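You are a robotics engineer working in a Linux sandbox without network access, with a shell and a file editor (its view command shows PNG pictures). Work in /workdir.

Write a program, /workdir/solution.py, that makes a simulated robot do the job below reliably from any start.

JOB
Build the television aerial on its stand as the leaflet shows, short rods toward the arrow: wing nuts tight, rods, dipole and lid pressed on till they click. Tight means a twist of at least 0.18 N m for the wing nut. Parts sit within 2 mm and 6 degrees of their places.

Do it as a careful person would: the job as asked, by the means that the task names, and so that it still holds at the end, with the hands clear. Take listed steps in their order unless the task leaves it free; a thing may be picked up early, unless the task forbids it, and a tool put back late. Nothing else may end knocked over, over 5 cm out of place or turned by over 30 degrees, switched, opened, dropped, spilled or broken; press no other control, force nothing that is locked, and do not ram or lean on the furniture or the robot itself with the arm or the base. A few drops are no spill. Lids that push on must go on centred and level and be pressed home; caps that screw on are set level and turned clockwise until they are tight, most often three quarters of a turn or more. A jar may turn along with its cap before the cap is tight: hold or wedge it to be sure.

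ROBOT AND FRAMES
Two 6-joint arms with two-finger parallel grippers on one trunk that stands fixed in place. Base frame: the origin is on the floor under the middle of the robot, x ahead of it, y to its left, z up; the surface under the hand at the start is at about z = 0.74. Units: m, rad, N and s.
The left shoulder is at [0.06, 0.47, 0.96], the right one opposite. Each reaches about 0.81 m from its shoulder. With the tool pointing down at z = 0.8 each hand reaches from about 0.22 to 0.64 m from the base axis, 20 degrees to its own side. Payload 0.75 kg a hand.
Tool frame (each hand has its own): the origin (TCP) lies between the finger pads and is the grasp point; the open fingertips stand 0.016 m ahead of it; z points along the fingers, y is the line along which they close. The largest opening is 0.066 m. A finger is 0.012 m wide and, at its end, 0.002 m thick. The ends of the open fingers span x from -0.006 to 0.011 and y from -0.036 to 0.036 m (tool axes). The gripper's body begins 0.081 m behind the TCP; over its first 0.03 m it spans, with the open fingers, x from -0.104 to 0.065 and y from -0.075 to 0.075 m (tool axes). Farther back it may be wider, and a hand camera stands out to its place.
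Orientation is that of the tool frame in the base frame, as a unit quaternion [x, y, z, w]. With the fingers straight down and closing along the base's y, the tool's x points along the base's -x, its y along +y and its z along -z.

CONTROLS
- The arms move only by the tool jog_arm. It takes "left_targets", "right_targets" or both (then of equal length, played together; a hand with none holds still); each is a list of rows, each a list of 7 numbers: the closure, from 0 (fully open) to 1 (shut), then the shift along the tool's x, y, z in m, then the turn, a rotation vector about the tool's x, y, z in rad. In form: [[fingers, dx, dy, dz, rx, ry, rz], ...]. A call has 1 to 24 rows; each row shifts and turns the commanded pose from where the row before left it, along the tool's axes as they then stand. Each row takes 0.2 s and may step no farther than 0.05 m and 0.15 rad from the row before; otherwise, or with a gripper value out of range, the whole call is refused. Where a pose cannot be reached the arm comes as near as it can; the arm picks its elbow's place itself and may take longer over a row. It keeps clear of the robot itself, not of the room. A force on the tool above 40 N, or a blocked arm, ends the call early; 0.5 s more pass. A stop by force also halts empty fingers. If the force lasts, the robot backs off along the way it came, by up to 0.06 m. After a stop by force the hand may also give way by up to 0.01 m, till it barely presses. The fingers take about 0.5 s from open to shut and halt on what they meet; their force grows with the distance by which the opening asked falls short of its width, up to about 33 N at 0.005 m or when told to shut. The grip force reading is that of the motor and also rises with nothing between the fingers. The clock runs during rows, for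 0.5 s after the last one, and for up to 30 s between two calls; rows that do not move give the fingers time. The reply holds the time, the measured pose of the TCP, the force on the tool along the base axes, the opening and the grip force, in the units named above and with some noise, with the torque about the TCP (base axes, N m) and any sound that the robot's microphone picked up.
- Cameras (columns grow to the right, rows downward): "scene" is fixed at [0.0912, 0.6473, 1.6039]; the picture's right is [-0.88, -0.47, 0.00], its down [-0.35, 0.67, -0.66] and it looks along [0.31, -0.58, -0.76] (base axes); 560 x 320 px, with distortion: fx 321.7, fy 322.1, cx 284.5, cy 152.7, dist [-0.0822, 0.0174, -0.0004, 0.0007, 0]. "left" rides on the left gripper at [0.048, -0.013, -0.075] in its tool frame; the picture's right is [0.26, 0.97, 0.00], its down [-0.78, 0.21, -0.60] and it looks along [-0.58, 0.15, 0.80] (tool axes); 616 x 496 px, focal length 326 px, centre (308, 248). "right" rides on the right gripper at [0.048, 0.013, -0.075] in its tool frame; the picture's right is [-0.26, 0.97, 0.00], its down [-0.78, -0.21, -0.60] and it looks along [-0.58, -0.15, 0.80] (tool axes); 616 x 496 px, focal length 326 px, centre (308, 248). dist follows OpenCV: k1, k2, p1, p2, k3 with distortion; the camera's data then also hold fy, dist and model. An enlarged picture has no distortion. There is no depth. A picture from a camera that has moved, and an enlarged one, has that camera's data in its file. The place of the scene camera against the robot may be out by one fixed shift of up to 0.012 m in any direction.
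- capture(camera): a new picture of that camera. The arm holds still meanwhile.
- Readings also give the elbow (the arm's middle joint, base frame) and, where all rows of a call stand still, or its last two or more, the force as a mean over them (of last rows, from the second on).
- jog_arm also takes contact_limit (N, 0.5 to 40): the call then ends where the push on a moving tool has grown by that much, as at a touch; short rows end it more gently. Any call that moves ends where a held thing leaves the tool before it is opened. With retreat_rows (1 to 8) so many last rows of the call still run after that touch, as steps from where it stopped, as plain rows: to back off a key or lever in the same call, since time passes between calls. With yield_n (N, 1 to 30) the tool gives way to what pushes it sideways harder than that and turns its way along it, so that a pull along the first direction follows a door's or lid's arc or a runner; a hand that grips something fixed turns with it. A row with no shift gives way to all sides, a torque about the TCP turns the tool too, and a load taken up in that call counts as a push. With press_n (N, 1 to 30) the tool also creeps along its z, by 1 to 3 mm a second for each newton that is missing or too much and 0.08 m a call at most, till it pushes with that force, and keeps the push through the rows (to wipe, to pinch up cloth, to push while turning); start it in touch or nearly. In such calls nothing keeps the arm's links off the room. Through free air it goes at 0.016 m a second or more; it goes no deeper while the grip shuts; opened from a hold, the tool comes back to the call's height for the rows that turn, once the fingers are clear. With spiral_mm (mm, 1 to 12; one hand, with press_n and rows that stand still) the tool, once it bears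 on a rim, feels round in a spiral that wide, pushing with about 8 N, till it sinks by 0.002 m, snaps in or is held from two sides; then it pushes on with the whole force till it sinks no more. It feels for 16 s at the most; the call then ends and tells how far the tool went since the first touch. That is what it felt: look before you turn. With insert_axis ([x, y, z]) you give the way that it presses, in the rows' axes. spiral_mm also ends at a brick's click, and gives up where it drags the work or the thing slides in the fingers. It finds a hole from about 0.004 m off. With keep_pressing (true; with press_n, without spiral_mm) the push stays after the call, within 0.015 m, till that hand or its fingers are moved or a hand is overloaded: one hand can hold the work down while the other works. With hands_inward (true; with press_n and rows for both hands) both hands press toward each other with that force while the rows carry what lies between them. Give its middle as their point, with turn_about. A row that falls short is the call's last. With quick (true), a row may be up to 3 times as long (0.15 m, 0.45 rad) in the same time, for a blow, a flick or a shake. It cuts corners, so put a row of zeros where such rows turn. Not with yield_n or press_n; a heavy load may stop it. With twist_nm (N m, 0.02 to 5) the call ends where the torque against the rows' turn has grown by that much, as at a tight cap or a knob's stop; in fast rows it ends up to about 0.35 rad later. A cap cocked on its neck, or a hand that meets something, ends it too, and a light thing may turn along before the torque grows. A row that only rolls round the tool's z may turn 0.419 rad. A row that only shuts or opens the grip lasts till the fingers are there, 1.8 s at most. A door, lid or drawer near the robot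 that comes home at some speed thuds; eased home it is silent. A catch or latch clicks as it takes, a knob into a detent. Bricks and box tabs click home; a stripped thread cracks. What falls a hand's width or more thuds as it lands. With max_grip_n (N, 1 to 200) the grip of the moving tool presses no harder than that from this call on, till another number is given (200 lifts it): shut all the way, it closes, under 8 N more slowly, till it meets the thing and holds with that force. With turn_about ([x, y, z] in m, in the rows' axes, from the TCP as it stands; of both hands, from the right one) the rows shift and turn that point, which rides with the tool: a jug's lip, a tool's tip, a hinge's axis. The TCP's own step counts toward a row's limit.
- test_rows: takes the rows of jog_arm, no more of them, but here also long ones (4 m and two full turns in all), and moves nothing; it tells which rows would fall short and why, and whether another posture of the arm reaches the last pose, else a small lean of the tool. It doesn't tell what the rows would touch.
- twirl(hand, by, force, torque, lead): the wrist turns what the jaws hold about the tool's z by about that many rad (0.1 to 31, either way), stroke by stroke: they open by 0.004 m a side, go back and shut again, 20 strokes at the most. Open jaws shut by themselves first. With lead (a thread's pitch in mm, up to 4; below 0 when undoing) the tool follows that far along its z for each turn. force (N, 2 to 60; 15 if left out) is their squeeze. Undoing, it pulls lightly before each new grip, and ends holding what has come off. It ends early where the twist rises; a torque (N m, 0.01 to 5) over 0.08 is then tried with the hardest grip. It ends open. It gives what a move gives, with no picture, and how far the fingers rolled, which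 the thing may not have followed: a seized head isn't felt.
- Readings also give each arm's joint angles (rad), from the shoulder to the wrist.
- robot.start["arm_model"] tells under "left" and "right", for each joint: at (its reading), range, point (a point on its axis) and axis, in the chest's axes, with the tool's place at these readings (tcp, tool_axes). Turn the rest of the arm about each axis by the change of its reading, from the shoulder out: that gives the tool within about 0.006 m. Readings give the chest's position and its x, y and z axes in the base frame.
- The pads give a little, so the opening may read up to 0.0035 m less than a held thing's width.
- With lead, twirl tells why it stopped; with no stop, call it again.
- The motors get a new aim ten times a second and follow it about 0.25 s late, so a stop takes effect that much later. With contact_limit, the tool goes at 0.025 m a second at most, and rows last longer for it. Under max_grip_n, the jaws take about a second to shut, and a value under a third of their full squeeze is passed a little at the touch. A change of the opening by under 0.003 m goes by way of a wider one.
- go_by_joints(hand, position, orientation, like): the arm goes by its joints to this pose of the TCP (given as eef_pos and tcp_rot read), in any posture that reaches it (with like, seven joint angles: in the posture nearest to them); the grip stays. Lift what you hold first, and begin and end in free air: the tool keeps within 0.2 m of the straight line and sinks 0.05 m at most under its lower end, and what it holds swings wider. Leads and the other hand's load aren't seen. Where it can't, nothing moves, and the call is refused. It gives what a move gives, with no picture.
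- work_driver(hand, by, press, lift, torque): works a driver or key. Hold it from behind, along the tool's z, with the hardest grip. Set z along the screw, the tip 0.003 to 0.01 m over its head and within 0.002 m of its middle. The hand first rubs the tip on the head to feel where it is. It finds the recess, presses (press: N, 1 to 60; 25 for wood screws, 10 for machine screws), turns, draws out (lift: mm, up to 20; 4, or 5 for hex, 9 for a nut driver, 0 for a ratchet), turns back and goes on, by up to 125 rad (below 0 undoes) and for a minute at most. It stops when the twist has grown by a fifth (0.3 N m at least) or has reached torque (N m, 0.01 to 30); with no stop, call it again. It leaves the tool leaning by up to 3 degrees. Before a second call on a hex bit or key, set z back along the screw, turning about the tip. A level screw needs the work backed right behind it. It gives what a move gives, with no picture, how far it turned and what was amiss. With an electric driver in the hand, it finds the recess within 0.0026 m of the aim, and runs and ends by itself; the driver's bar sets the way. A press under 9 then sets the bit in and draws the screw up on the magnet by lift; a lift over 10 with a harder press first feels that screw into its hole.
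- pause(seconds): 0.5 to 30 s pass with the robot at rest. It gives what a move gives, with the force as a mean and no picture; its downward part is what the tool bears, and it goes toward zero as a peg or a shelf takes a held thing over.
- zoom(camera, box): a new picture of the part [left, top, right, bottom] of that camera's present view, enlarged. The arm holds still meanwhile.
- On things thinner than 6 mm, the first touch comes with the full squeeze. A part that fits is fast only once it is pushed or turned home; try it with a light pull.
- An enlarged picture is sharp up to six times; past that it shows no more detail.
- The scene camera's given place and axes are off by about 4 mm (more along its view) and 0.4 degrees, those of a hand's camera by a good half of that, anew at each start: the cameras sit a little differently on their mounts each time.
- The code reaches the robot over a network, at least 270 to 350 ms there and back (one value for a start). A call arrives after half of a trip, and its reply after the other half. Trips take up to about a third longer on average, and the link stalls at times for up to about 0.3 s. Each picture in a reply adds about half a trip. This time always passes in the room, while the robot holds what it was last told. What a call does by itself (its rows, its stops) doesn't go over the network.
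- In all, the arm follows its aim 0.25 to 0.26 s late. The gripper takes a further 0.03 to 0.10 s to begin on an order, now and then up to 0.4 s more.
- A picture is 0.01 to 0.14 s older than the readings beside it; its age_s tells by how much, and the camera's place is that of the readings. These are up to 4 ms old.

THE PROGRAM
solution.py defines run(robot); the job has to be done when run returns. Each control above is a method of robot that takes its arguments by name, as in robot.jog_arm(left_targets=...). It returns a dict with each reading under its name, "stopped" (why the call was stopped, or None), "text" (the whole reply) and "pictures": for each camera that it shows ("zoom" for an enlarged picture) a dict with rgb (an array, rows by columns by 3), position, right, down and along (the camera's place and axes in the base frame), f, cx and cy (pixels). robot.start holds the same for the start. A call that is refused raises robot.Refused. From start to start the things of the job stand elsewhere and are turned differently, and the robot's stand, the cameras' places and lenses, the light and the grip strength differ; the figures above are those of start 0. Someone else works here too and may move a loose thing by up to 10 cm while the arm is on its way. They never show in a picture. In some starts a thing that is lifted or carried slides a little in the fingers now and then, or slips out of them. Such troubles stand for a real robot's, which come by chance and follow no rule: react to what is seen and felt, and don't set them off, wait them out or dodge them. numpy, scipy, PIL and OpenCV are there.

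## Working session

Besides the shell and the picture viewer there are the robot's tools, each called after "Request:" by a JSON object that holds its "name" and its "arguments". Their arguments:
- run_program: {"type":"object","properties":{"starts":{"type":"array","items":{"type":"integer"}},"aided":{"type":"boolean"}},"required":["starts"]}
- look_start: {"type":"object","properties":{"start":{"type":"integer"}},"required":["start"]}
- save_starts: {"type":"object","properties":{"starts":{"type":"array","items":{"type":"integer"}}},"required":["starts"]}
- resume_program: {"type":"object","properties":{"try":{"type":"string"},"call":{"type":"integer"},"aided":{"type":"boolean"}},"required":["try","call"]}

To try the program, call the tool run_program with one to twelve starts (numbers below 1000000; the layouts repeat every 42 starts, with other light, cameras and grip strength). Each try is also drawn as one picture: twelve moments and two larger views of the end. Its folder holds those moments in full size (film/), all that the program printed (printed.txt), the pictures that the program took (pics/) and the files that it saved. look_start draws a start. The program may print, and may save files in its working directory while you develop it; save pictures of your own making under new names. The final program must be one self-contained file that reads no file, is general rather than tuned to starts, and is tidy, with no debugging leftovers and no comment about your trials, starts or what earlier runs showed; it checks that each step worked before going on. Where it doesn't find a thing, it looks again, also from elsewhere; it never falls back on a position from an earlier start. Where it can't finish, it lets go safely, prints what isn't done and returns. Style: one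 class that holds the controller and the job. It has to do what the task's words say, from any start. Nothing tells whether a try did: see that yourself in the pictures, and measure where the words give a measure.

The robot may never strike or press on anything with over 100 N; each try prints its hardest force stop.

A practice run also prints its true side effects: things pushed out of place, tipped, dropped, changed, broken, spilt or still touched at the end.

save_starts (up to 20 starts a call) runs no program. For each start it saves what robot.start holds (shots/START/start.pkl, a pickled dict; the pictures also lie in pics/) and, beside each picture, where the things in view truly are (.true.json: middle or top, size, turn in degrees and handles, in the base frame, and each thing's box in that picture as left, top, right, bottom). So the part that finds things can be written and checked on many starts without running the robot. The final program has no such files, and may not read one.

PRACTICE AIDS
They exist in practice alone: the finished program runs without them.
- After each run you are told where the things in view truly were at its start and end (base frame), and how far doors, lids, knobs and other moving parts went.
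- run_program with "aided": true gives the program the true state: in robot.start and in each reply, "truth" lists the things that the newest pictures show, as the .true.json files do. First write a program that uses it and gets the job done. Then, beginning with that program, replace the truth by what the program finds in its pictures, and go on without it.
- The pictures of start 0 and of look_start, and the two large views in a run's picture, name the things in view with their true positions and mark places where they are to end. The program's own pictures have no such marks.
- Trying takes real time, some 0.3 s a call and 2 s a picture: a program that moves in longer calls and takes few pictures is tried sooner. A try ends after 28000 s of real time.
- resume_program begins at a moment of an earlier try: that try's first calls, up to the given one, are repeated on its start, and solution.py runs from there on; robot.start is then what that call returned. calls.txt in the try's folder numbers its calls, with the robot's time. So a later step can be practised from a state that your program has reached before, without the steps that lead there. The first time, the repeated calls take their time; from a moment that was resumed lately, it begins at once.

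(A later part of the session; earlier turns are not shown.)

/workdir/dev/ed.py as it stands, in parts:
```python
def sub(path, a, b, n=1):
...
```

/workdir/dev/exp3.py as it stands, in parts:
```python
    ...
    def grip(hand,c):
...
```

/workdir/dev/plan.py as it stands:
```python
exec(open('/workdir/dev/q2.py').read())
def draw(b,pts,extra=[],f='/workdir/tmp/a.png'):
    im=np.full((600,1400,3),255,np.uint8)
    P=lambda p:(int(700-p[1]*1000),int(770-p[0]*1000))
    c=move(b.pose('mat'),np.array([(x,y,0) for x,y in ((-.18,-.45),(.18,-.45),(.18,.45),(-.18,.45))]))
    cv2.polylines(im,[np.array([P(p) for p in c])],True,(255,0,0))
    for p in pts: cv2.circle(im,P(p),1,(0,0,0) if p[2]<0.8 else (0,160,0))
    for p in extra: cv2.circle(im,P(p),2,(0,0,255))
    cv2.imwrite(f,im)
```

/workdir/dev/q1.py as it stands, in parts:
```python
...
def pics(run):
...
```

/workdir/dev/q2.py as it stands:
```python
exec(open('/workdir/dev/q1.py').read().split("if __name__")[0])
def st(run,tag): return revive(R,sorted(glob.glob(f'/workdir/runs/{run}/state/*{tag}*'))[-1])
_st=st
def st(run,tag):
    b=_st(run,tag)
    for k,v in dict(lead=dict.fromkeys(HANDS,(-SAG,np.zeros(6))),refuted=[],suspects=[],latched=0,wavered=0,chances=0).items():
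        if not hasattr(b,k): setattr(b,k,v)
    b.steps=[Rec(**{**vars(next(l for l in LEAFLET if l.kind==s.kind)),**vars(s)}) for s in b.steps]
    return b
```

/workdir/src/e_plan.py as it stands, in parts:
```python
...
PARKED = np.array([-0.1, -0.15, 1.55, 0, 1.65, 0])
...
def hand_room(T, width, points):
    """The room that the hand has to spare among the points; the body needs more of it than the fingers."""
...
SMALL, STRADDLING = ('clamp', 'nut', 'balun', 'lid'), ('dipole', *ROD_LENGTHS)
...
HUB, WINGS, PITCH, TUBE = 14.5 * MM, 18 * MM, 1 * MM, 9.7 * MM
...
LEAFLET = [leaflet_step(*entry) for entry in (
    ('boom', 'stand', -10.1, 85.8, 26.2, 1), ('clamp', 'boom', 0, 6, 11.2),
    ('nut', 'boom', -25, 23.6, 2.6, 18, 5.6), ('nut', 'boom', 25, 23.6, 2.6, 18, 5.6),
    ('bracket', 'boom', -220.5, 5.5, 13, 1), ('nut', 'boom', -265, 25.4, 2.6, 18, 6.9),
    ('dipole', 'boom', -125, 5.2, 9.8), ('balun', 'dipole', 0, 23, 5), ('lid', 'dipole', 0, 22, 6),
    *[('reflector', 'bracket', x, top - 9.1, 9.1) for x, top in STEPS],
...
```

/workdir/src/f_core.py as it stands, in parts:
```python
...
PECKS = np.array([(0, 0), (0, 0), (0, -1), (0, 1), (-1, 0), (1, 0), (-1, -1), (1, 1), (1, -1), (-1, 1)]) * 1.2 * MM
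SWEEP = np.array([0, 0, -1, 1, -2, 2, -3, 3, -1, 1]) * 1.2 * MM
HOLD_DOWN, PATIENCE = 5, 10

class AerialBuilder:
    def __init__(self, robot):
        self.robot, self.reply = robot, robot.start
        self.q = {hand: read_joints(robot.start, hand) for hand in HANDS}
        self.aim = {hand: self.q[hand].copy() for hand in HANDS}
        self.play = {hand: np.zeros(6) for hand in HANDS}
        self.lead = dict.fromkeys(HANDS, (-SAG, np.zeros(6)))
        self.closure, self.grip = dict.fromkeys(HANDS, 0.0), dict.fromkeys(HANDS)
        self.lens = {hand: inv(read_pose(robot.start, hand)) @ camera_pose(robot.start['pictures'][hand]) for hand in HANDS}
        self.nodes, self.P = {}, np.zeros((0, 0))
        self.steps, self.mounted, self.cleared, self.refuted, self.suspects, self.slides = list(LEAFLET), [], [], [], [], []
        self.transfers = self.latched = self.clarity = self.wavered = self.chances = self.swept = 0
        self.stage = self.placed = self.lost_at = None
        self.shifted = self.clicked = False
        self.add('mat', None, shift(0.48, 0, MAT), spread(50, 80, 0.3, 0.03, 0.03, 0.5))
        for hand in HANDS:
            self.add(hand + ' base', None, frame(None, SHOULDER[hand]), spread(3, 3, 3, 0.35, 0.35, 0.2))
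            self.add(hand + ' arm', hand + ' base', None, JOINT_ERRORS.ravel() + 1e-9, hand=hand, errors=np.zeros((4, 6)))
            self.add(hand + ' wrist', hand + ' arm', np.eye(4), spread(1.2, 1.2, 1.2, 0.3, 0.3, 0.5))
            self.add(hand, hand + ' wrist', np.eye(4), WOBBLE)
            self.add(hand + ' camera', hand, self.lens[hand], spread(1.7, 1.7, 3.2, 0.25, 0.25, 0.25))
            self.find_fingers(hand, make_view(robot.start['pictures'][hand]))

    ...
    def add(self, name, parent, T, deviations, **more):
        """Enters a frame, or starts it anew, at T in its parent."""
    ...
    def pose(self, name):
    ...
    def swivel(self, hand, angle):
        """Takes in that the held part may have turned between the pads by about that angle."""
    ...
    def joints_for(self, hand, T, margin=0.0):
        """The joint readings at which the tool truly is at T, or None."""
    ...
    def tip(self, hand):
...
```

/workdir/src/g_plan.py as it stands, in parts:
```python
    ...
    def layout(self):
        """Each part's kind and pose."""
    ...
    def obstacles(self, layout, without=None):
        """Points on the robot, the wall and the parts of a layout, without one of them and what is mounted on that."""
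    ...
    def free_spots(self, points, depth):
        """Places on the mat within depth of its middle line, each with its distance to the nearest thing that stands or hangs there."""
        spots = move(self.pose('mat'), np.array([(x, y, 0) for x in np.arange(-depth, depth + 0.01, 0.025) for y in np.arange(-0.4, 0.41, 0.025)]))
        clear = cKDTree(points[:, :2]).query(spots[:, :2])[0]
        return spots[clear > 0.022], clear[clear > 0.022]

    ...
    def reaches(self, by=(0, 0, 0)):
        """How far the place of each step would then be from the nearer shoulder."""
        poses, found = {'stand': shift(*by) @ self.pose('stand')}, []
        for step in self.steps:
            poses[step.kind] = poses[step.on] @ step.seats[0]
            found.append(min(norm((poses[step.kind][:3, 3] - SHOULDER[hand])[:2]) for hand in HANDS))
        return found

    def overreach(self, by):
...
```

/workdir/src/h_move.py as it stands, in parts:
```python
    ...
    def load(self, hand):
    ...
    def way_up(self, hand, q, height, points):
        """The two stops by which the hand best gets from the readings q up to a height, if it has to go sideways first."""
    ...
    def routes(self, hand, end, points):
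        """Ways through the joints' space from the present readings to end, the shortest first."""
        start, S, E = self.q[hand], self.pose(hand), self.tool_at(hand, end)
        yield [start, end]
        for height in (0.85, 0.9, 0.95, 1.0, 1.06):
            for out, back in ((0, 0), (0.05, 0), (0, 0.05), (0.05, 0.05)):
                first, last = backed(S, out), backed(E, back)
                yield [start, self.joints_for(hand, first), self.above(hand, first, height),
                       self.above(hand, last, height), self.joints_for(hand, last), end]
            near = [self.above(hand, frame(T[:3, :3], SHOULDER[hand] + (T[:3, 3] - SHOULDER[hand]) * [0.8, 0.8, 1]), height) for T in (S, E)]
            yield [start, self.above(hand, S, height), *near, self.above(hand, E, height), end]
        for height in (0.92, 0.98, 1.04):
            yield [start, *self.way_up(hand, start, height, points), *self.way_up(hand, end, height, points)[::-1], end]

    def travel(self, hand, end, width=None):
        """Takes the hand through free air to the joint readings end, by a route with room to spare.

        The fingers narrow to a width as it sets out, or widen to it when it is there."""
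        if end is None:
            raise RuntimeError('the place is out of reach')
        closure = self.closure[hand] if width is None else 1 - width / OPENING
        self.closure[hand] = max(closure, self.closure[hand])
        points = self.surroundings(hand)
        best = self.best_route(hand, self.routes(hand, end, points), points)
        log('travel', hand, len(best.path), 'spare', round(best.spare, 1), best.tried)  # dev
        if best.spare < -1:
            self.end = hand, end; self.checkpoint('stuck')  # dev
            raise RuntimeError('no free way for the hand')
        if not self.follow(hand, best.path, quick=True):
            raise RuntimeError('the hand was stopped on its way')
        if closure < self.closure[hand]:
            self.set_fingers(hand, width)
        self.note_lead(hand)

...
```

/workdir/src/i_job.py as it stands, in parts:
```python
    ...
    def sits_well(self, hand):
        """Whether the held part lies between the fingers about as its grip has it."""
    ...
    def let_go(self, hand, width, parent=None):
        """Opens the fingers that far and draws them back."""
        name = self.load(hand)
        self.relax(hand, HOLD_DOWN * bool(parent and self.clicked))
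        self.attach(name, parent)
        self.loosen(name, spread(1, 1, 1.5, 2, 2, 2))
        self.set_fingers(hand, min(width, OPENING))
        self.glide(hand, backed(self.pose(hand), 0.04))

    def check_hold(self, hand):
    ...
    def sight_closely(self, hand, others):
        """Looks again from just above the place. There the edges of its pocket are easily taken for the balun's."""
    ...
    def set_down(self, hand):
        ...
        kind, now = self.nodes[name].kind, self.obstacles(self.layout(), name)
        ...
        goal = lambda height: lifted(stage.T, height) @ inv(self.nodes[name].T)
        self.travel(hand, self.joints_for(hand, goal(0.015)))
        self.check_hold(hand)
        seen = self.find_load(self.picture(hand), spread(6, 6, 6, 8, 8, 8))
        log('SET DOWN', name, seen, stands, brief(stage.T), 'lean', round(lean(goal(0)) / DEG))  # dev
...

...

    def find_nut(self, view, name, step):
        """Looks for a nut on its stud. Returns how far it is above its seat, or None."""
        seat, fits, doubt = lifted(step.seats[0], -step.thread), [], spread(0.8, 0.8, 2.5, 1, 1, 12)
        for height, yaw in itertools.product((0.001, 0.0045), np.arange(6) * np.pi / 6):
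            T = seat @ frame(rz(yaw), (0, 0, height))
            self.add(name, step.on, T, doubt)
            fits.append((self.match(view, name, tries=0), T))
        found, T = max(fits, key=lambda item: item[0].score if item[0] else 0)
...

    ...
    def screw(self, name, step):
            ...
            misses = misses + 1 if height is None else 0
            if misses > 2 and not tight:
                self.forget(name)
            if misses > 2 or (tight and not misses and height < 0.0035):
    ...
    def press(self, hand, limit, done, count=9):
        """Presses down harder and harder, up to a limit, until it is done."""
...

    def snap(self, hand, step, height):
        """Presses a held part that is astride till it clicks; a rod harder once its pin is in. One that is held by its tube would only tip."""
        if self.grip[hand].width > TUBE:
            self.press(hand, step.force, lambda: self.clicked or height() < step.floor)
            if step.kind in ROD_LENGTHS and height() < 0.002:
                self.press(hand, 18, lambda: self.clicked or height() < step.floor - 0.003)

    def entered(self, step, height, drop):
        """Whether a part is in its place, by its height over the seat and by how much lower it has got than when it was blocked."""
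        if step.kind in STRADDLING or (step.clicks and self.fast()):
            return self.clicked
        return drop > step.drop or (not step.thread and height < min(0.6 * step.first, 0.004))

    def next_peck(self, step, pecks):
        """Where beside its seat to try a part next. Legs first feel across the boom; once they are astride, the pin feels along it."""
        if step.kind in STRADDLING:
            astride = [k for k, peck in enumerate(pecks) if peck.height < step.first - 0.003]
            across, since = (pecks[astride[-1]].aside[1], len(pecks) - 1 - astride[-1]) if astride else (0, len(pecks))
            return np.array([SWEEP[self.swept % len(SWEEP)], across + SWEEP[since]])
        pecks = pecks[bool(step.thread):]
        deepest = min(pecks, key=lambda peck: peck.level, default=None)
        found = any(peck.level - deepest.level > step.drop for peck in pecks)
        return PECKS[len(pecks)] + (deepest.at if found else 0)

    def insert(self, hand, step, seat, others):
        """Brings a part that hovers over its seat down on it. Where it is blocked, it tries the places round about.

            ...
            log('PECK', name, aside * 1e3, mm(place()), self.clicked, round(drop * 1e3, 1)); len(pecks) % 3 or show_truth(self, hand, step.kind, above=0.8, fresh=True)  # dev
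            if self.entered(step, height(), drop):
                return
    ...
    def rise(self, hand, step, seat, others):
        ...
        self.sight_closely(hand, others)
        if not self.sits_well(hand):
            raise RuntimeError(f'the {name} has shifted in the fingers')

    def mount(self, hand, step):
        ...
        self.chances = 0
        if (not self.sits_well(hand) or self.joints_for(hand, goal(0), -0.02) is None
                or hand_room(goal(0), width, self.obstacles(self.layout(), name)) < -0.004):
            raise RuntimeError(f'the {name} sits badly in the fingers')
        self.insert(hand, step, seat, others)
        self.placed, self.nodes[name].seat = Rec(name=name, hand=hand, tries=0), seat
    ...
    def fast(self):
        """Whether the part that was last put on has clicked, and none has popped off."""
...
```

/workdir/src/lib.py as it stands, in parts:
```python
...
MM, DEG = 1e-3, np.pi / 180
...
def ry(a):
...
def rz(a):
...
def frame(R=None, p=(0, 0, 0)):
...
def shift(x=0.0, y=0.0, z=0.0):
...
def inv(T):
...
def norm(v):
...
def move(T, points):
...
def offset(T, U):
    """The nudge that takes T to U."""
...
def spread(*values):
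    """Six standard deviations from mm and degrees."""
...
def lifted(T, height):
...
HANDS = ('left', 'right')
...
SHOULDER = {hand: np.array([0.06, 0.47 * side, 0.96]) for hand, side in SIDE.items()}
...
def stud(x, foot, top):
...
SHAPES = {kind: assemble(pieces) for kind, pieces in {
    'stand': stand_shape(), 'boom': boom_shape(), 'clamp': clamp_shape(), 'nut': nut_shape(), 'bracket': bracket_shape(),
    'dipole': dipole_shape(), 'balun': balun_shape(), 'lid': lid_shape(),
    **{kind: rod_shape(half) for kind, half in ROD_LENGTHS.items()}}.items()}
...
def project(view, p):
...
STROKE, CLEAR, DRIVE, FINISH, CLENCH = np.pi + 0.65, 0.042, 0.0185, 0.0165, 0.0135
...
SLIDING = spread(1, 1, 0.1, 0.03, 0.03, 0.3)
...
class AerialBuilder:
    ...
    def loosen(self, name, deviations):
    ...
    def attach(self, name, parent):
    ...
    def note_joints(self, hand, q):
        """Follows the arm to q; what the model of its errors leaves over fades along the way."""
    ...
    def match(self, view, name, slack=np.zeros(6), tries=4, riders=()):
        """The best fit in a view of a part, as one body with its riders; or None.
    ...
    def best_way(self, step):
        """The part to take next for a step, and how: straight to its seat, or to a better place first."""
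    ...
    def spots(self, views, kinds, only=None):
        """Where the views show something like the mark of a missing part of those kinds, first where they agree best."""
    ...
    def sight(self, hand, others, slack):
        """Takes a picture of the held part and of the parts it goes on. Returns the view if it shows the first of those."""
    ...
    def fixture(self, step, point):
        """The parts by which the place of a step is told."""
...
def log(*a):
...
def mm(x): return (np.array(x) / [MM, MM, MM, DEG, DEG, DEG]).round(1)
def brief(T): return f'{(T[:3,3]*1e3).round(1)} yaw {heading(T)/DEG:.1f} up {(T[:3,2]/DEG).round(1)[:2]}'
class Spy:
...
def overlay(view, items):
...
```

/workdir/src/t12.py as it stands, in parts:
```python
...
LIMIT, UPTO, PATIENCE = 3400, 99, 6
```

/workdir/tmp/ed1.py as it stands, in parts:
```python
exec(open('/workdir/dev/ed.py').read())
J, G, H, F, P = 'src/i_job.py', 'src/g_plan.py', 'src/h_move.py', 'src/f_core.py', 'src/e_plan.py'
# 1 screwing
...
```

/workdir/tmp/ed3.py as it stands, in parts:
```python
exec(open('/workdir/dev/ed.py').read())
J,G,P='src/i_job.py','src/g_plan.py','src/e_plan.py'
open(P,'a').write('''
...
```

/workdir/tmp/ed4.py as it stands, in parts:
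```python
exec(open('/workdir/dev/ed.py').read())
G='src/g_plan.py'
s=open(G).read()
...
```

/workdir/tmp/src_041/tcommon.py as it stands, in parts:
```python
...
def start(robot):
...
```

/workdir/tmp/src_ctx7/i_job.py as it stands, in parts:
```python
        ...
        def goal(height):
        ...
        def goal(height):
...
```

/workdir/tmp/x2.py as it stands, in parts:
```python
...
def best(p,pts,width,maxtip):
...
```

View /workdir/tmp/a.png

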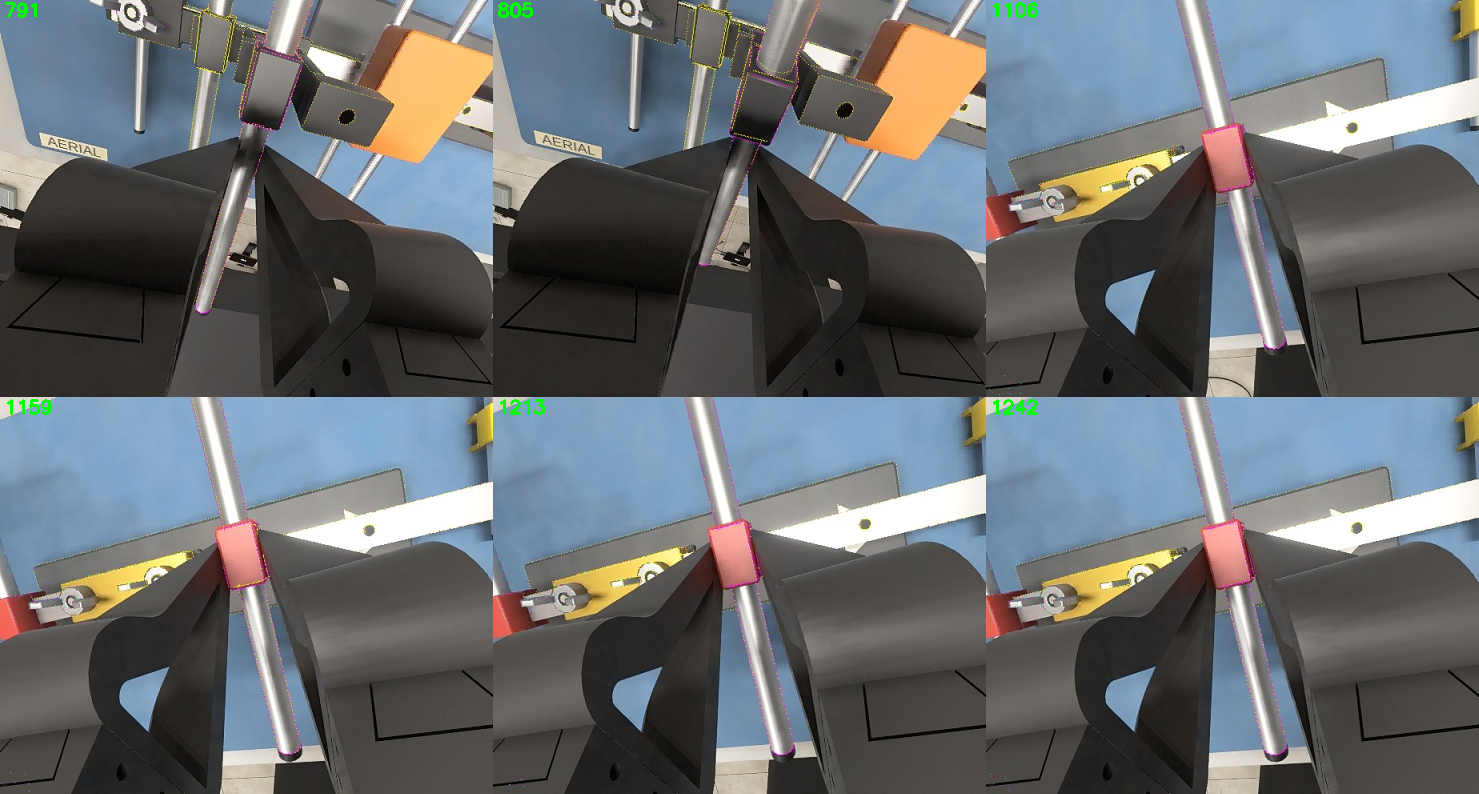

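```bash
cd /workdir; grep -n -A8 "def rod" src/c_parts.py | cut -c1-200; grep -n "dipole" src/c_parts.py | cut -c1-260 | head -4; python3 - <<'E'
import re,glob,ast,numpy as np
NAME={'reflector':'reflector rod','red':'long director rod','yellow':'medium director rod','green':'short director rod','dipole':'folded dipole'}
for d in sorted(glob.glob('runs/04[012]_start*')):
    L=open(d+'/log.txt').read().split('\n')
    for i,l in enumerate(L):
        m=re.match(r'\[(\d+)\] PECK (\w+)( \d)? \[(.*?)\] \[(.*?)\] (\w+) (\S+)',l)
        if m and m[2] in NAME and 'TRUTH' in L[i+1]:
            k=i
            while 'tool [' not in L[k]: k-=1
            tool=np.array(L[k].split('tool [')[1].strip('] ').split(),float); w=float(L[k].split(' w ')[1].split()[0]); F=L[k].split(' F [')[1].split(']')[0]
            T=[];j=i+1
            while 'TRUTH' in L[j]: T.append(ast.literal_eval(L[j].split('TRUTH ')[1])); j+=1
            t=min(T,key=lambda t:np.linalg.norm(np.array(t['centre'])*1e3-tool+[0,0,15]))
            c=np.array(t['centre'])*1e3
            if np.linalg.norm(c-tool)>45: continue
            seat=min((866,900,934),key=lambda s:abs(c[2]-4-s)) if m[2]=='reflector' else 852 if m[2]=='dipole' else 850
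            h=i
            while '] mount ' not in L[h]: h-=1
            p=np.array(m[5].split(),float)
            print(d[6:8],d[-2:],m[1],m[2][:3],'L' if ' left ' in L[h] else 'R','t' if w<0.011 else 'c','true',round(c[2]-seat),'tilt',t['tilt'],'bel',p[:3],'err',round(p[2]-c[2]+seat,1),m[6][0],'F',F)
E
```

```text
11:def rod_shape(half):
12-    return (box(-7, 7, -11.1, 11.1, 9.1, 23, 1.3, w=2) + legs(7, 9.1) + tube((0, 0, 9.1), (0, 0, 4.5), 1.9, 0.6, ends=(0, 0), vague=0.3)
13-            + [p for s in (-1, 1) for p in tube((0, s * 11.1, 16), (0, s * half, 16), 4.95, ends=(1, 5), vague=0.7)])
14-
15-
16-def stand_shape():
17-    arrow = [(89.6, -9.2), (124.6, -9.2), (124.6, -22.4), (155, 0), (124.6, 22.4), (124.6, 9.2), (89.6, 9.2)]
18-    return (box(-170, 170, -42.5, 42.5, 0, 8.5, 2) + tube((-10.1, 0, 8.5), (-10.1, 0, 79.8), 12.4, ends=(0.5, 0))
19-            + box(-50.2, 30, -13.3, 13.3, 79.8, 85.8, 1.8) + stud(-35.1, 85.8, 112) + stud(14.9, 85.8, 112)
51:def dipole_shape():
81:    'dipole': dipole_shape(), 'balun': balun_shape(), 'lid': lid_shape(),
86:SINGLE = ('stand', 'boom', 'clamp', 'bracket', 'dipole', 'balun', 'lid')
41 10 950 red L c true 7 tilt 5 bel [-2.5 -1.9  7.2] err 0.2 F F -8.2, 6.1, 6.5
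41 24 654 dip L c true 0 tilt 4 bel [-0.2 -0.6 -0.4] err -0.4 T F 0.9, 1.2, 13.2
41 24 974 red L c true 8 tilt 1 bel [-0.  -2.2  8.9] err 0.9 F F -3.5, 2.1, 8.9
41 27 810 red R c true 0 tilt 4 bel [-1.2 -0.4 -0.5] err -0.5 T F -6.9, -9.8, 1.0
41 28 1091 red L c true 8 tilt 6 bel [-0.3 -3.4  8.5] err 0.5 F F -10.2, 8.6, 6.9
41 28 1171 red L c true 8 tilt 7 bel [-0.7  4.1  5. ] err -3.0 F F -0.8, 2.1, 12.6
41 28 1215 red L c true 0 tilt 6 bel [ 3.2  0.2 -2.9] err -2.9 F F -2.4, 1.6, 5.0
41 28 1311 red L c true 9 tilt 4 bel [1.9 3.7 5.7] err -3.3 F F -0.2, 0.3, 13.4
41 28 1361 red L c true 8 tilt 4 bel [-1.5  3.5  5.5] err -2.5 F F 0.2, -0.7, 12.5
41 28 1403 red L c true 0 tilt 5 bel [ 3.   0.4 -2.9] err -2.9 F F -3.4, 3.4, 5.8
41 28 1499 red L c true 1 tilt 6 bel [-2.2  0.6 -2.1] err -3.1 F F -5.1, 2.7, 3.3
41 28 1548 red L c true 7 tilt 6 bel [-3.2 -4.2  4.3] err -2.7 F F 3.7, -3.5, 11.8
41 28 1597 red L c true 5 tilt 6 bel [ 4.1 -0.6  1.8] err -3.2 F F 1.2, -1.4, 13.5
41 30 1151 red L c true 0 tilt 2 bel [-0.2 -2.9  0.1] err 0.1 T F -3.8, 3.8, 2.3
41 31 712 ref L c true 0 tilt 5 bel [-0.7  0.7 -0.1] err -0.1 F F -4.7, 1.8, 11.3
41 31 755 ref L c true 5 tilt 6 bel [3.1 1.  5.6] err 0.6 F F -4.5, 1.2, 12.2
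41 31 790 ref L c true 0 tilt 5 bel [-0.6  0.2  0.8] err 0.8 T F -4.4, 0.7, 2.6
41 31 955 red L c true 1 tilt 1 bel [-0.7  0.4 -2. ] err -3.0 F F -5.2, 4.6, 9.6
41 31 1003 red L c true 5 tilt 2 bel [3.5 0.9 2.4] err -2.6 F F -2.5, -0.6, 11.4
41 31 1053 red L c true 1 tilt 1 bel [-0.8 -0.3 -2. ] err -3.0 F F -1.6, 0.6, 11.9
41 31 1150 red L c true 0 tilt 2 bel [-0.1  0.8 -2.3] err -2.3 T F -6.7, 8.4, 3.9
41 32 716 dip L c true 8 tilt 5 bel [-2.5 -3.7  7.5] err -0.5 F F -0.9, 1.5, 7.1
41 33 1116 ref L c true 7 tilt 6 bel [1.4 0.2 7.5] err 0.5 F F -2.2, 1.1, 10.0
41 33 1163 ref L c true 0 tilt 6 bel [-0.5 -0.6 -0.6] err -0.6 F F -1.6, 0.9, 13.3
42 28 693 ref L t true 9 tilt 3 bel [-0.1 -1.3  6.3] err -2.7 F F 1.4, -2.3, 9.4
42 28 813 ref L t true 9 tilt 2 bel [-1.  -3.7  6.5] err -2.5 F F -7.2, 6.7, 5.3
42 28 894 ref L t true 0 tilt 1 bel [ 1.5 -1.7  0.9] err 0.9 T F -6.4, 3.2, 2.3
42 28 1195 gre R t true 0 tilt 6 bel [ 0.   1.2 -2.1] err -2.1 F F 1.0, -0.9, 6.2
42 28 1238 gre R t true 0 tilt 7 bel [ 1.4  0.3 -2.5] err -2.5 F F -2.7, -2.6, 5.6
42 33 745 dip L c true 9 tilt 2 bel [-2.  -2.2  8.9] err -0.1 F F -2.4, 2.6, 6.7
42 35 544 dip L c true 9 tilt 0 bel [-1.4 -4.   9.7] err 0.7 F F -3.0, 1.2, 8.6
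42 37 749 ref L t true 8 tilt 4 bel [-1.4  0.6  5.4] err -2.6 F F -6.1, 3.1, 10.4
42 37 1123 red R c true 8 tilt 2 bel [-4.7  3.3  1.1] err -6.9 F F 3.6, 4.7, 19.9
42 37 1173 red R c true 1 tilt 2 bel [-0.9 -1.4 -6.1] err -7.1 F F 3.9, 6.2, 9.0
42 37 1225 red R c true 1 tilt 2 bel [-1.7 -1.1 -5.8] err -6.8 F F -3.0, -2.7, 3.1
42 37 1324 red R c true 3 tilt 3 bel [-2.4 -1.4 -3.8] err -6.8 F F 2.1, 2.8, 18.4
42 37 1384 red R c true 8 tilt 4 bel [0.  1.9 0. ] err -8.0 F F 7.9, 7.9, 18.6
42 37 1460 red R c true 0 tilt 7 bel [-2.4  1.3  0.3] err 0.3 F F 0.1, 1.2, 19.5
42 39 888 red R t true 0 tilt 2 bel [ 0.5 -0.4 -1.3] err -1.3 T F -3.3, -4.5, 4.0
42 39 976 yel R c true 5 tilt 3 bel [-3.2 -0.5  4.3] err -0.7 F F 1.7, 3.1, 13.7
42 39 1078 yel R c true 5 tilt 2 bel [-2.3 -1.7  0.3] err -4.7 F F 2.4, 3.8, 20.0
42 39 1171 yel R c true 5 tilt 3 bel [-5.7 -0.6  2.3] err -2.7 F F -2.1, 0.6, 16.6
42 39 1216 yel R c true 0 tilt 2 bel [ 0.8 -2.2 -3.1] err -3.1 T F -9.8, -7.6, 5.6
42 40 1234 ref L t true 2 tilt 7 bel [-3.4  0.2  2.8] err 0.8 F F -7.7, 6.3, 7.5
```

```bash
cd /workdir; cp -r src tmp/src_042; cat > tmp/ed5.py <<'E'
exec(open('/workdir/dev/ed.py').read())
J, G, H, F, P = 'src/i_job.py', 'src/g_plan.py', 'src/h_move.py', 'src/f_core.py', 'src/e_plan.py'
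sub(G, '''        poses, found = {'stand': shift(*by) @ self.pose('stand')}, []
        for step in self.steps:
            poses[step.kind] = poses[step.on] @ step.seats[0]
            found.append(min(norm((poses[step.kind][:3, 3] - SHOULDER[hand])[:2]) for hand in HANDS))
        return found
''', '''        poses = {'stand': shift(*by) @ self.pose('stand')}
        for step in LEAFLET:
            poses[step.kind] = poses[step.on] @ step.seats[0]
        return [min(norm((poses[step.on] @ step.seats[0])[:2, 3] - SHOULDER[hand][:2]) for hand in HANDS) for step in self.steps]
''')
sub(J, "HOLD_DOWN * bool(parent and self.clicked)", "HOLD_DOWN * bool(parent)")
sub(J, '''        """Opens the fingers that far and draws them back."""''', '''        """Opens the fingers that far, holding the part down if it is on a parent, and draws them back."""''')
# askew nut
sub(J, '''    def find_nut(self, view, name, step):
        """Looks for a nut on its stud. Returns how far it is above its seat, or None."""
        seat, fits, doubt = lifted(step.seats[0], -step.thread), [], spread(0.8, 0.8, 2.5, 1, 1, 12)
        for height, yaw in itertools.product((0.001, 0.0045), np.arange(6) * np.pi / 6):
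            T = seat @ frame(rz(yaw), (0, 0, height))
            self.add(name, step.on, T, doubt)
''', '''    def find_nut(self, view, name, step, askew=False):
        """Looks for a nut that sits on its stud, or hangs askew on it. Returns how far it is above its seat, or None."""
        seat, fits = lifted(step.seats[0], -step.thread), []
        places, doubt = (ASKEW, spread(2, 2, 2, 7, 7, 12)) if askew else ([shift(z=0.001), shift(z=0.0045)], spread(0.8, 0.8, 2.5, 1, 1, 12))
        for place, yaw in itertools.product(places, np.arange(6) * np.pi / 6):
            T = seat @ place @ frame(rz(yaw))
            self.add(name, step.on, T, doubt)
''')
sub(F, "HOLD_DOWN, PATIENCE =", "ASKEW = [frame(rz(k * np.pi / 3)) @ frame(ry(14 * DEG), (0.0025, 0, 0.008)) for k in range(6)]\nHOLD_DOWN, PATIENCE =")
sub(J, "            if misses > 2 and not tight:\n", "            if misses > 2 and not tight and self.find_nut(view, name, step, True) is None:\n")
# rods
sub(F, "SWEEP = np.array([0, 0, -1, 1, -2, 2, -3, 3, -1, 1])", "SWEEP = np.array([0, 0, -1, 1, -2, 2, 0, -1, 1, 0])")
a = open(J).read(); i, j = a.index("    def snap(self"), a.index("    def next_peck(self")
open(J, 'w').write(a[:i] + '''    def snap(self, hand, step, height):
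        """Presses a held part that is astride till it clicks; a rod harder once its pin is in. One that is held by its tube would only tip."""
        done = lambda: self.clicked or height() < -0.01
        if self.grip[hand].width > TUBE:
            self.press(hand, step.force, done)
            if height() < 0.002:
                self.press(hand, 15, done)

    def entered(self, hand, step, place, pecks, others):
        """Whether a part is in, by its place over the seat and by how much lower it has got than when it was blocked.

        One that is held at a slant does not click; if it is seen to be down, it can be let go and pressed home."""
        levels, height = [peck.level for peck in pecks], place()[2]
        if step.clicks and self.clicked and (step.kind in STRADDLING or self.fast()):
            return True
        if step.kind not in STRADDLING:
            return max(levels) - levels[-1] > step.drop or (not step.thread and height < min(0.6 * step.first, 0.004))
        if self.swept < 2 or height > 0.001 or levels[-1] > min(levels) + 0.0015:
            return False
        self.swivel(hand, 6 * DEG)
        self.sight_closely(hand, others)
        log('   down?', mm(place()))  # dev
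        return place()[2] < 0.001 and norm(place()[:2]) < 0.0035 and norm(place()[3:]) < 8 * DEG

''' + a[j:])
sub(J, "self.entered(step, height(), drop)", "self.entered(hand, step, place, pecks, others)")
sub(J, "if peck.height < step.first - 0.003]", "if peck.height < step.first - 0.0036]")
sub(J, '''        if not self.sits_well(hand):
            raise RuntimeError(f'the {name} has shifted in the fingers')
''', '''        self.check_grip(hand, self.pose(step.on) @ seat)

    def check_grip(self, hand, T):
        """Makes sure that the part still lies so in the fingers that they can bring it to T."""
        name = self.load(hand)
        tool = T @ inv(self.nodes[name].T)
        if (not self.sits_well(hand) or self.joints_for(hand, tool, -0.02) is None
                or hand_room(tool, self.grip[hand].width, self.obstacles(self.layout(), name)) < -0.004):
            raise RuntimeError(f'the {name} sits badly in the fingers')
''')
sub(J, '''        if (not self.sits_well(hand) or self.joints_for(hand, goal(0), -0.02) is None
                or hand_room(goal(0), width, self.obstacles(self.layout(), name)) < -0.004):
            raise RuntimeError(f'the {name} sits badly in the fingers')
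''', '''        self.check_grip(hand, self.pose(step.on) @ seat)
''')
# routes
sub(H, '''        for height in (0.92, 0.98, 1.04):
            yield [start, *self.way_up(hand, start, height, points), *self.way_up(hand, end, height, points)[::-1], end]
''', '''        for height in (0.92, 0.98, 1.04):
            up, down = ([q, *self.way_up(hand, q, height, points)] for q in (start, end))
            yield up + down[::-1]
        for bearing in (PARKED[0], start[0], end[0]):
            yield up + [np.concatenate([[bearing], PARKED[1:3], q[3:]]) for q in (up[-1], down[-1])] + down[::-1]
            yield up + [np.append(bearing, PARKED[1:])] + down[::-1]
''')
sub(H, '''        if best.spare < -1:
''', '''        self.balks = self.balks + 1 if best.spare < -1 - 0.07 * min(self.balks, 4) else 0
        if self.balks:
''')
sub(F, "self.chances = self.swept = 0", "self.chances = self.swept = self.balks = 0")
sub(F, "self.suspects, self.slides = list(LEAFLET), [], [], [], [], []", "self.suspects, self.slides, self.shunned = list(LEAFLET), [], [], [], [], [], []")
sub(G, '''        clear = cKDTree(points[:, :2]).query(spots[:, :2])[0]
''', '''        spots = spots[[all(norm(spot[:2] - place[:2]) > 0.06 for place in self.shunned[-4:]) for spot in spots]]
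        clear = cKDTree(points[:, :2]).query(spots[:, :2])[0]
''')
sub(J, '''        self.travel(hand, self.joints_for(hand, goal(0.015)))
        self.check_hold(hand)
''', '''        self.shunned.append(stage.T[:3, 3])
        self.travel(hand, self.joints_for(hand, goal(0.015)))
        self.shunned.pop()
        self.check_hold(hand)
''')
E
python3 tmp/ed5.py; ./src/mk.sh t12.py; python3 dev/lint.py | tail -3; cd tmp; python3 t_stuck.py | tail -6 | cut -c1-600; ls ../runs/042_start40/pics | sed -n 60,90p | tr '\n' ' '; cat ../dev/q1.py | head -30
```

```text
unused globals ['from_truth', 'json', 'sys']
double []
unknown attrs {'trace_fit', 'dump_views', 'checkpoint'} clash set() unused {'__init__', 'end', 'build'}
0795_stuck right lid start [ 0.45  1.16  0.79 -0.59  0.72 -2.23] [ 0.7  -0.23  0.76] -0.0064 end [0.86 0.73 1.58 0.94 0.57 1.66] [0.35 0.   0.78] 0.0219
-1.4487635439076931 34 [[0.701, -0.235, 0.762], [0.701, -0.295, 0.77], [0.701, -0.295, 0.92], [0.351, 0.034, 0.92], [0.351, 0.034, 0.801], [0.351, 0.004, 0.783]]
[-4, -3, -3, -3, 2, 7, 7, 11, 12, 17, 23, 29, 30, 30, 25, 17, 9, 14, 18, 21, 28, 30, 30, 30, 30, 30, 30, 30, 30, 30, 30, 30, 30, 30, 25, 17, 9, 9, 15, 22, 29, 30, 30, 30, 30, 30, 30, 30, 30, 30, 30, 30, 30, 30, 30, 30, 30, 30, 28, 22]
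0980_stuck left reflector 2 start [ 0.1   0.6   1.83 -0.03  1.21  1.61] [0.37 0.44 0.77] 0.01 end [ 1.19  0.63  1.93 -1.5   0.77 -2.42] [0.37 0.12 0.79] 0.0122
-0.6568176045853731 34 [[0.373, 0.439, 0.774], [0.403, 0.491, 0.81], [0.403, 0.491, 1.04], [0.307, 0.506, 1.125], [0.403, 0.666, 1.197], [0.366, -0.033, 1.04], [0.366, -0.033, 0.807], [0.366, 0.117, 0.788]]
[15, 19, 24, 30, 30, 30, 30, 30, 28, 27, 27, 30, 30, 30, 30, 30, 30, 30, 30, 30, 30, 30, 30, 30, 30, 30, 30, 30, 30, 30, 30, 30, 30, 30, 30, 30, 30, 30, 30, 30, 30, 30, 30, 30, 30, 30, 30, 30, 30, 30, 30, 30, 30, 30, 30, 30, 30, 30, 30, 30, 30, 30, 30, 30, 30, 30, 30, 30, 30, 30, 30, 30, 30, 30, 30, 30, 30, 30, 30, 30, 30, 30, 30, 30, 30, 30, 30, 30, 30, 30, 30, 30, 30, 30, 30, 30, 30, 30, 30, 30, 30, 30, 30, 30, 30, 23, 18, 14, 13, 14, 16, 20, 25, 30, 29, 29, 28, 28, 27, 27, 26, 26, 25, 24, 24, 23, 22, 21, 20, 19, 18, 17, 16, 12]
1028_right.png 103_scene.json 103_scene.png 1040_right.json 1040_right.png 1049_right.json 1049_right.png 1055_scene.json 1055_scene.png 1059_right.json 1059_right.png 105_scene.json 105_scene.png 1072_right.json 1072_right.png 1084_right.json 1084_right.png 1094_scene.json 1094_scene.png 1098_right.json 1098_right.png 1108_right.json 1108_right.png 1109_scene.json 1109_scene.png 1114_right.json 1114_right.png 111_right.json 111_right.png 1122_right.json 1122_right.png import sys, os, glob, re as _re
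os.chdir('/workdir/tmp')
exec(open('/workdir/src/lib.py').read())
from PIL import Image
lines=[]
def log(*a): lines.append(' '.join(map(str,a)))
class R: Refused=Exception; start=None
def pics(run):
    caps=[int(l.split()[0]) for l in open(run+'/trace.txt') if l.split()[1]=='capture']
    files=[f for f in sorted(glob.glob(run+'/pics/*.png'), key=lambda f:int(os.path.basename(f).split('_')[0])) if not os.path.basename(f).startswith('000_')]
    return dict(zip(caps,files))
def load(f):
    d=json.load(open(f[:-4]+'.json')); d={k:np.array(v) if isinstance(v,list) else v for k,v in d.items()}; d['rgb']=np.array(Image.open(f).convert('RGB')); return d
if __name__=='__main__':
  for run in sys.argv[1:]:
    run='/workdir/runs/'+run; P=pics(run); states=sorted(glob.glob(run+'/state/*set nut*'))
    for l in open(run+'/log.txt'):
        m=_re.match(r'\[(\d+)\] NUT (nut \d) (\S+) (\S+)',l)
        if not m: continue
        n=int(m[1]); st=[s for s in states if int(os.path.basename(s)[:4])<=n][-1]
        b=revive(R,st); f=P[n]; hand=f.split('_')[-1][:-4]; pic=load(f); name=m[2]; step=b.steps[len(b.mounted)]
        b.robot=Rec(start=b.robot.start, capture=lambda camera: dict(pictures={camera:pic}, text=''))
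        b.reply=dict(b.reply); b.reply[hand+'_gripper_width']=CLEAR
        q=[l for l in open(run+'/trace.txt') if l.startswith(f'{n-1} ')][0]; q=np.delete(eval(_re.findall(r'\[[^\]]*\]',q)[1]),2)
        b.note_joints(hand,q); b.loosen('stand',3*SLIDING); lines.clear(); Spy.count=n
        others=b.fixture(step,(b.pose(step.on)@step.seats[0])[:3,3]); t=time.time()
        view=b.sight(hand,others,None); k=len(lines)
        h=view and b.find_nut(view,name,step)
        print(run[-8:],n,name,'old',m[3],m[4],'new',h and round(h*1e3,1),f'{time.time()-t:.1f}s',' | '.join(_re.sub(r' share.*','',x).strip() for x in lines[:k]+lines[-1:]).replace('score ','').replace('odd ',''))
```

```bash
cd /workdir/tmp; cat > t_askew.py <<'E'
exec(open('/workdir/dev/plan.py').read())
run='/workdir/runs/042_start40'; P=pics(run); ims=[]
for other in (0,1):
  for n in (251,253,256):
    b=st('042_start40','0246_set'); f=P[n]; hand=f.split('_')[-1][:-4]; pic=load(f); name='nut 2'; step=b.steps[len(b.mounted)+other]
    b.robot=Rec(start=b.robot.start, capture=lambda camera: dict(pictures={camera:pic}, text=''))
    b.reply=dict(b.reply); b.reply[hand+'_gripper_width']=CLEAR
    q=[l for l in open(run+'/trace.txt') if l.startswith(f'{n-1} ')][0]; q=np.delete(eval(_re.findall(r'\[[^\]]*\]',q)[1]),2)
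    b.note_joints(hand,q); b.loosen('stand',3*SLIDING); lines.clear(); Spy.count=n
    others=b.fixture(step,(b.pose(step.on)@step.seats[0])[:3,3]); t=time.time()
    view=b.sight(hand,others,None); k=len(lines)
    h=b.find_nut(view,name,step); s0=max([float(x.split('score ')[1].split()[0]) for x in lines[k:] if 'score' in x],default=0); k=len(lines)
    h=b.find_nut(view,name,step,True); s1=sorted([float(x.split('score ')[1].split()[0]) for x in lines[k:] if 'score' in x])[-3:]
    c=move(b.pose(name),np.array([0,0,.009]))
    print(other,n,s0,s1,h and round(h*1e3,1),mm(offset(step.seats[0],b.nodes[name].T)),brief(b.pose(name)),f'{time.time()-t:.1f}s')
    if hasattr(view,'im'): del view.im
    C=inv(b.pose(view.camera))@b.pose(name); im=overlay(view,[(SHAPES['nut'],C,[],(0,255,255))]); u,v=project(view,C[:3,3]).astype(int)
    ims.append(cv2.resize(np.pad(im,((60,60),(60,60),(0,0)))[v:v+120,u:u+120],None,fx=3,fy=3))
    if h and not other:
        b.attach(name,None); b.placed=None; b.shunned=[]; nm,way=b.best_way(step); print('   ',nm,way and (way.hand,round(way.cost,1),bool(way.stage)))
cv2.imwrite('a.png',np.vstack([np.hstack(ims[:3]),np.hstack(ims[3:])]))
E
python3 t_askew.py
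```

```text
0 251 0.12 [0.51, 0.51, 0.51] 7.5 [  1.4   1.8   1.9 -11.7   7.   37.1] [477.  -40.9 858.8] yaw -52.5 up [13.  -2.7] 1.2s
    nut 2 ('right', np.float64(2.3), False)
0 253 0.16 [0.27, 0.49, 0.49] 7.7 [   1.9    1.8    2.1   -6.9  -15.8 -142.1] [477.4 -39.6 859. ] yaw 127.4 up [13. -1.] 1.5s
    nut 2 ('right', np.float64(2.5), False)
0 256 0.22 [0.35, 0.41, 0.41] 8.0 [   1.9    1.4    2.4   -8.9  -15.8 -142.6] [478.9 -41.7 859.2] yaw 126.7 up [13.4 -2.5] 1.1s
    nut 2 ('right', np.float64(2.4), False)
1 251 0.09 [0.11, 0.12, 0.12] None [ 2.5  0.   2.4  0.  14.   0. ] [475.5 -92.  859.4] yaw -89.7 up [  0.1 -13.8] 1.1s
1 253 0.43 [0.7, 0.8, 0.8] 9.5 [  2.8   2.4   3.9  20.4  -0.6 141.1] [478.4 -90.5 860.9] yaw 52.5 up [ -5.3 -14.3] 1.2s
1 256 0.18 [0.18, 0.19, 0.2] None [ 2.5  0.   2.4  0.  14.   0. ] [477.6 -92.2 859.3] yaw -89.9 up [  0.  -13.7] 1.3s
```

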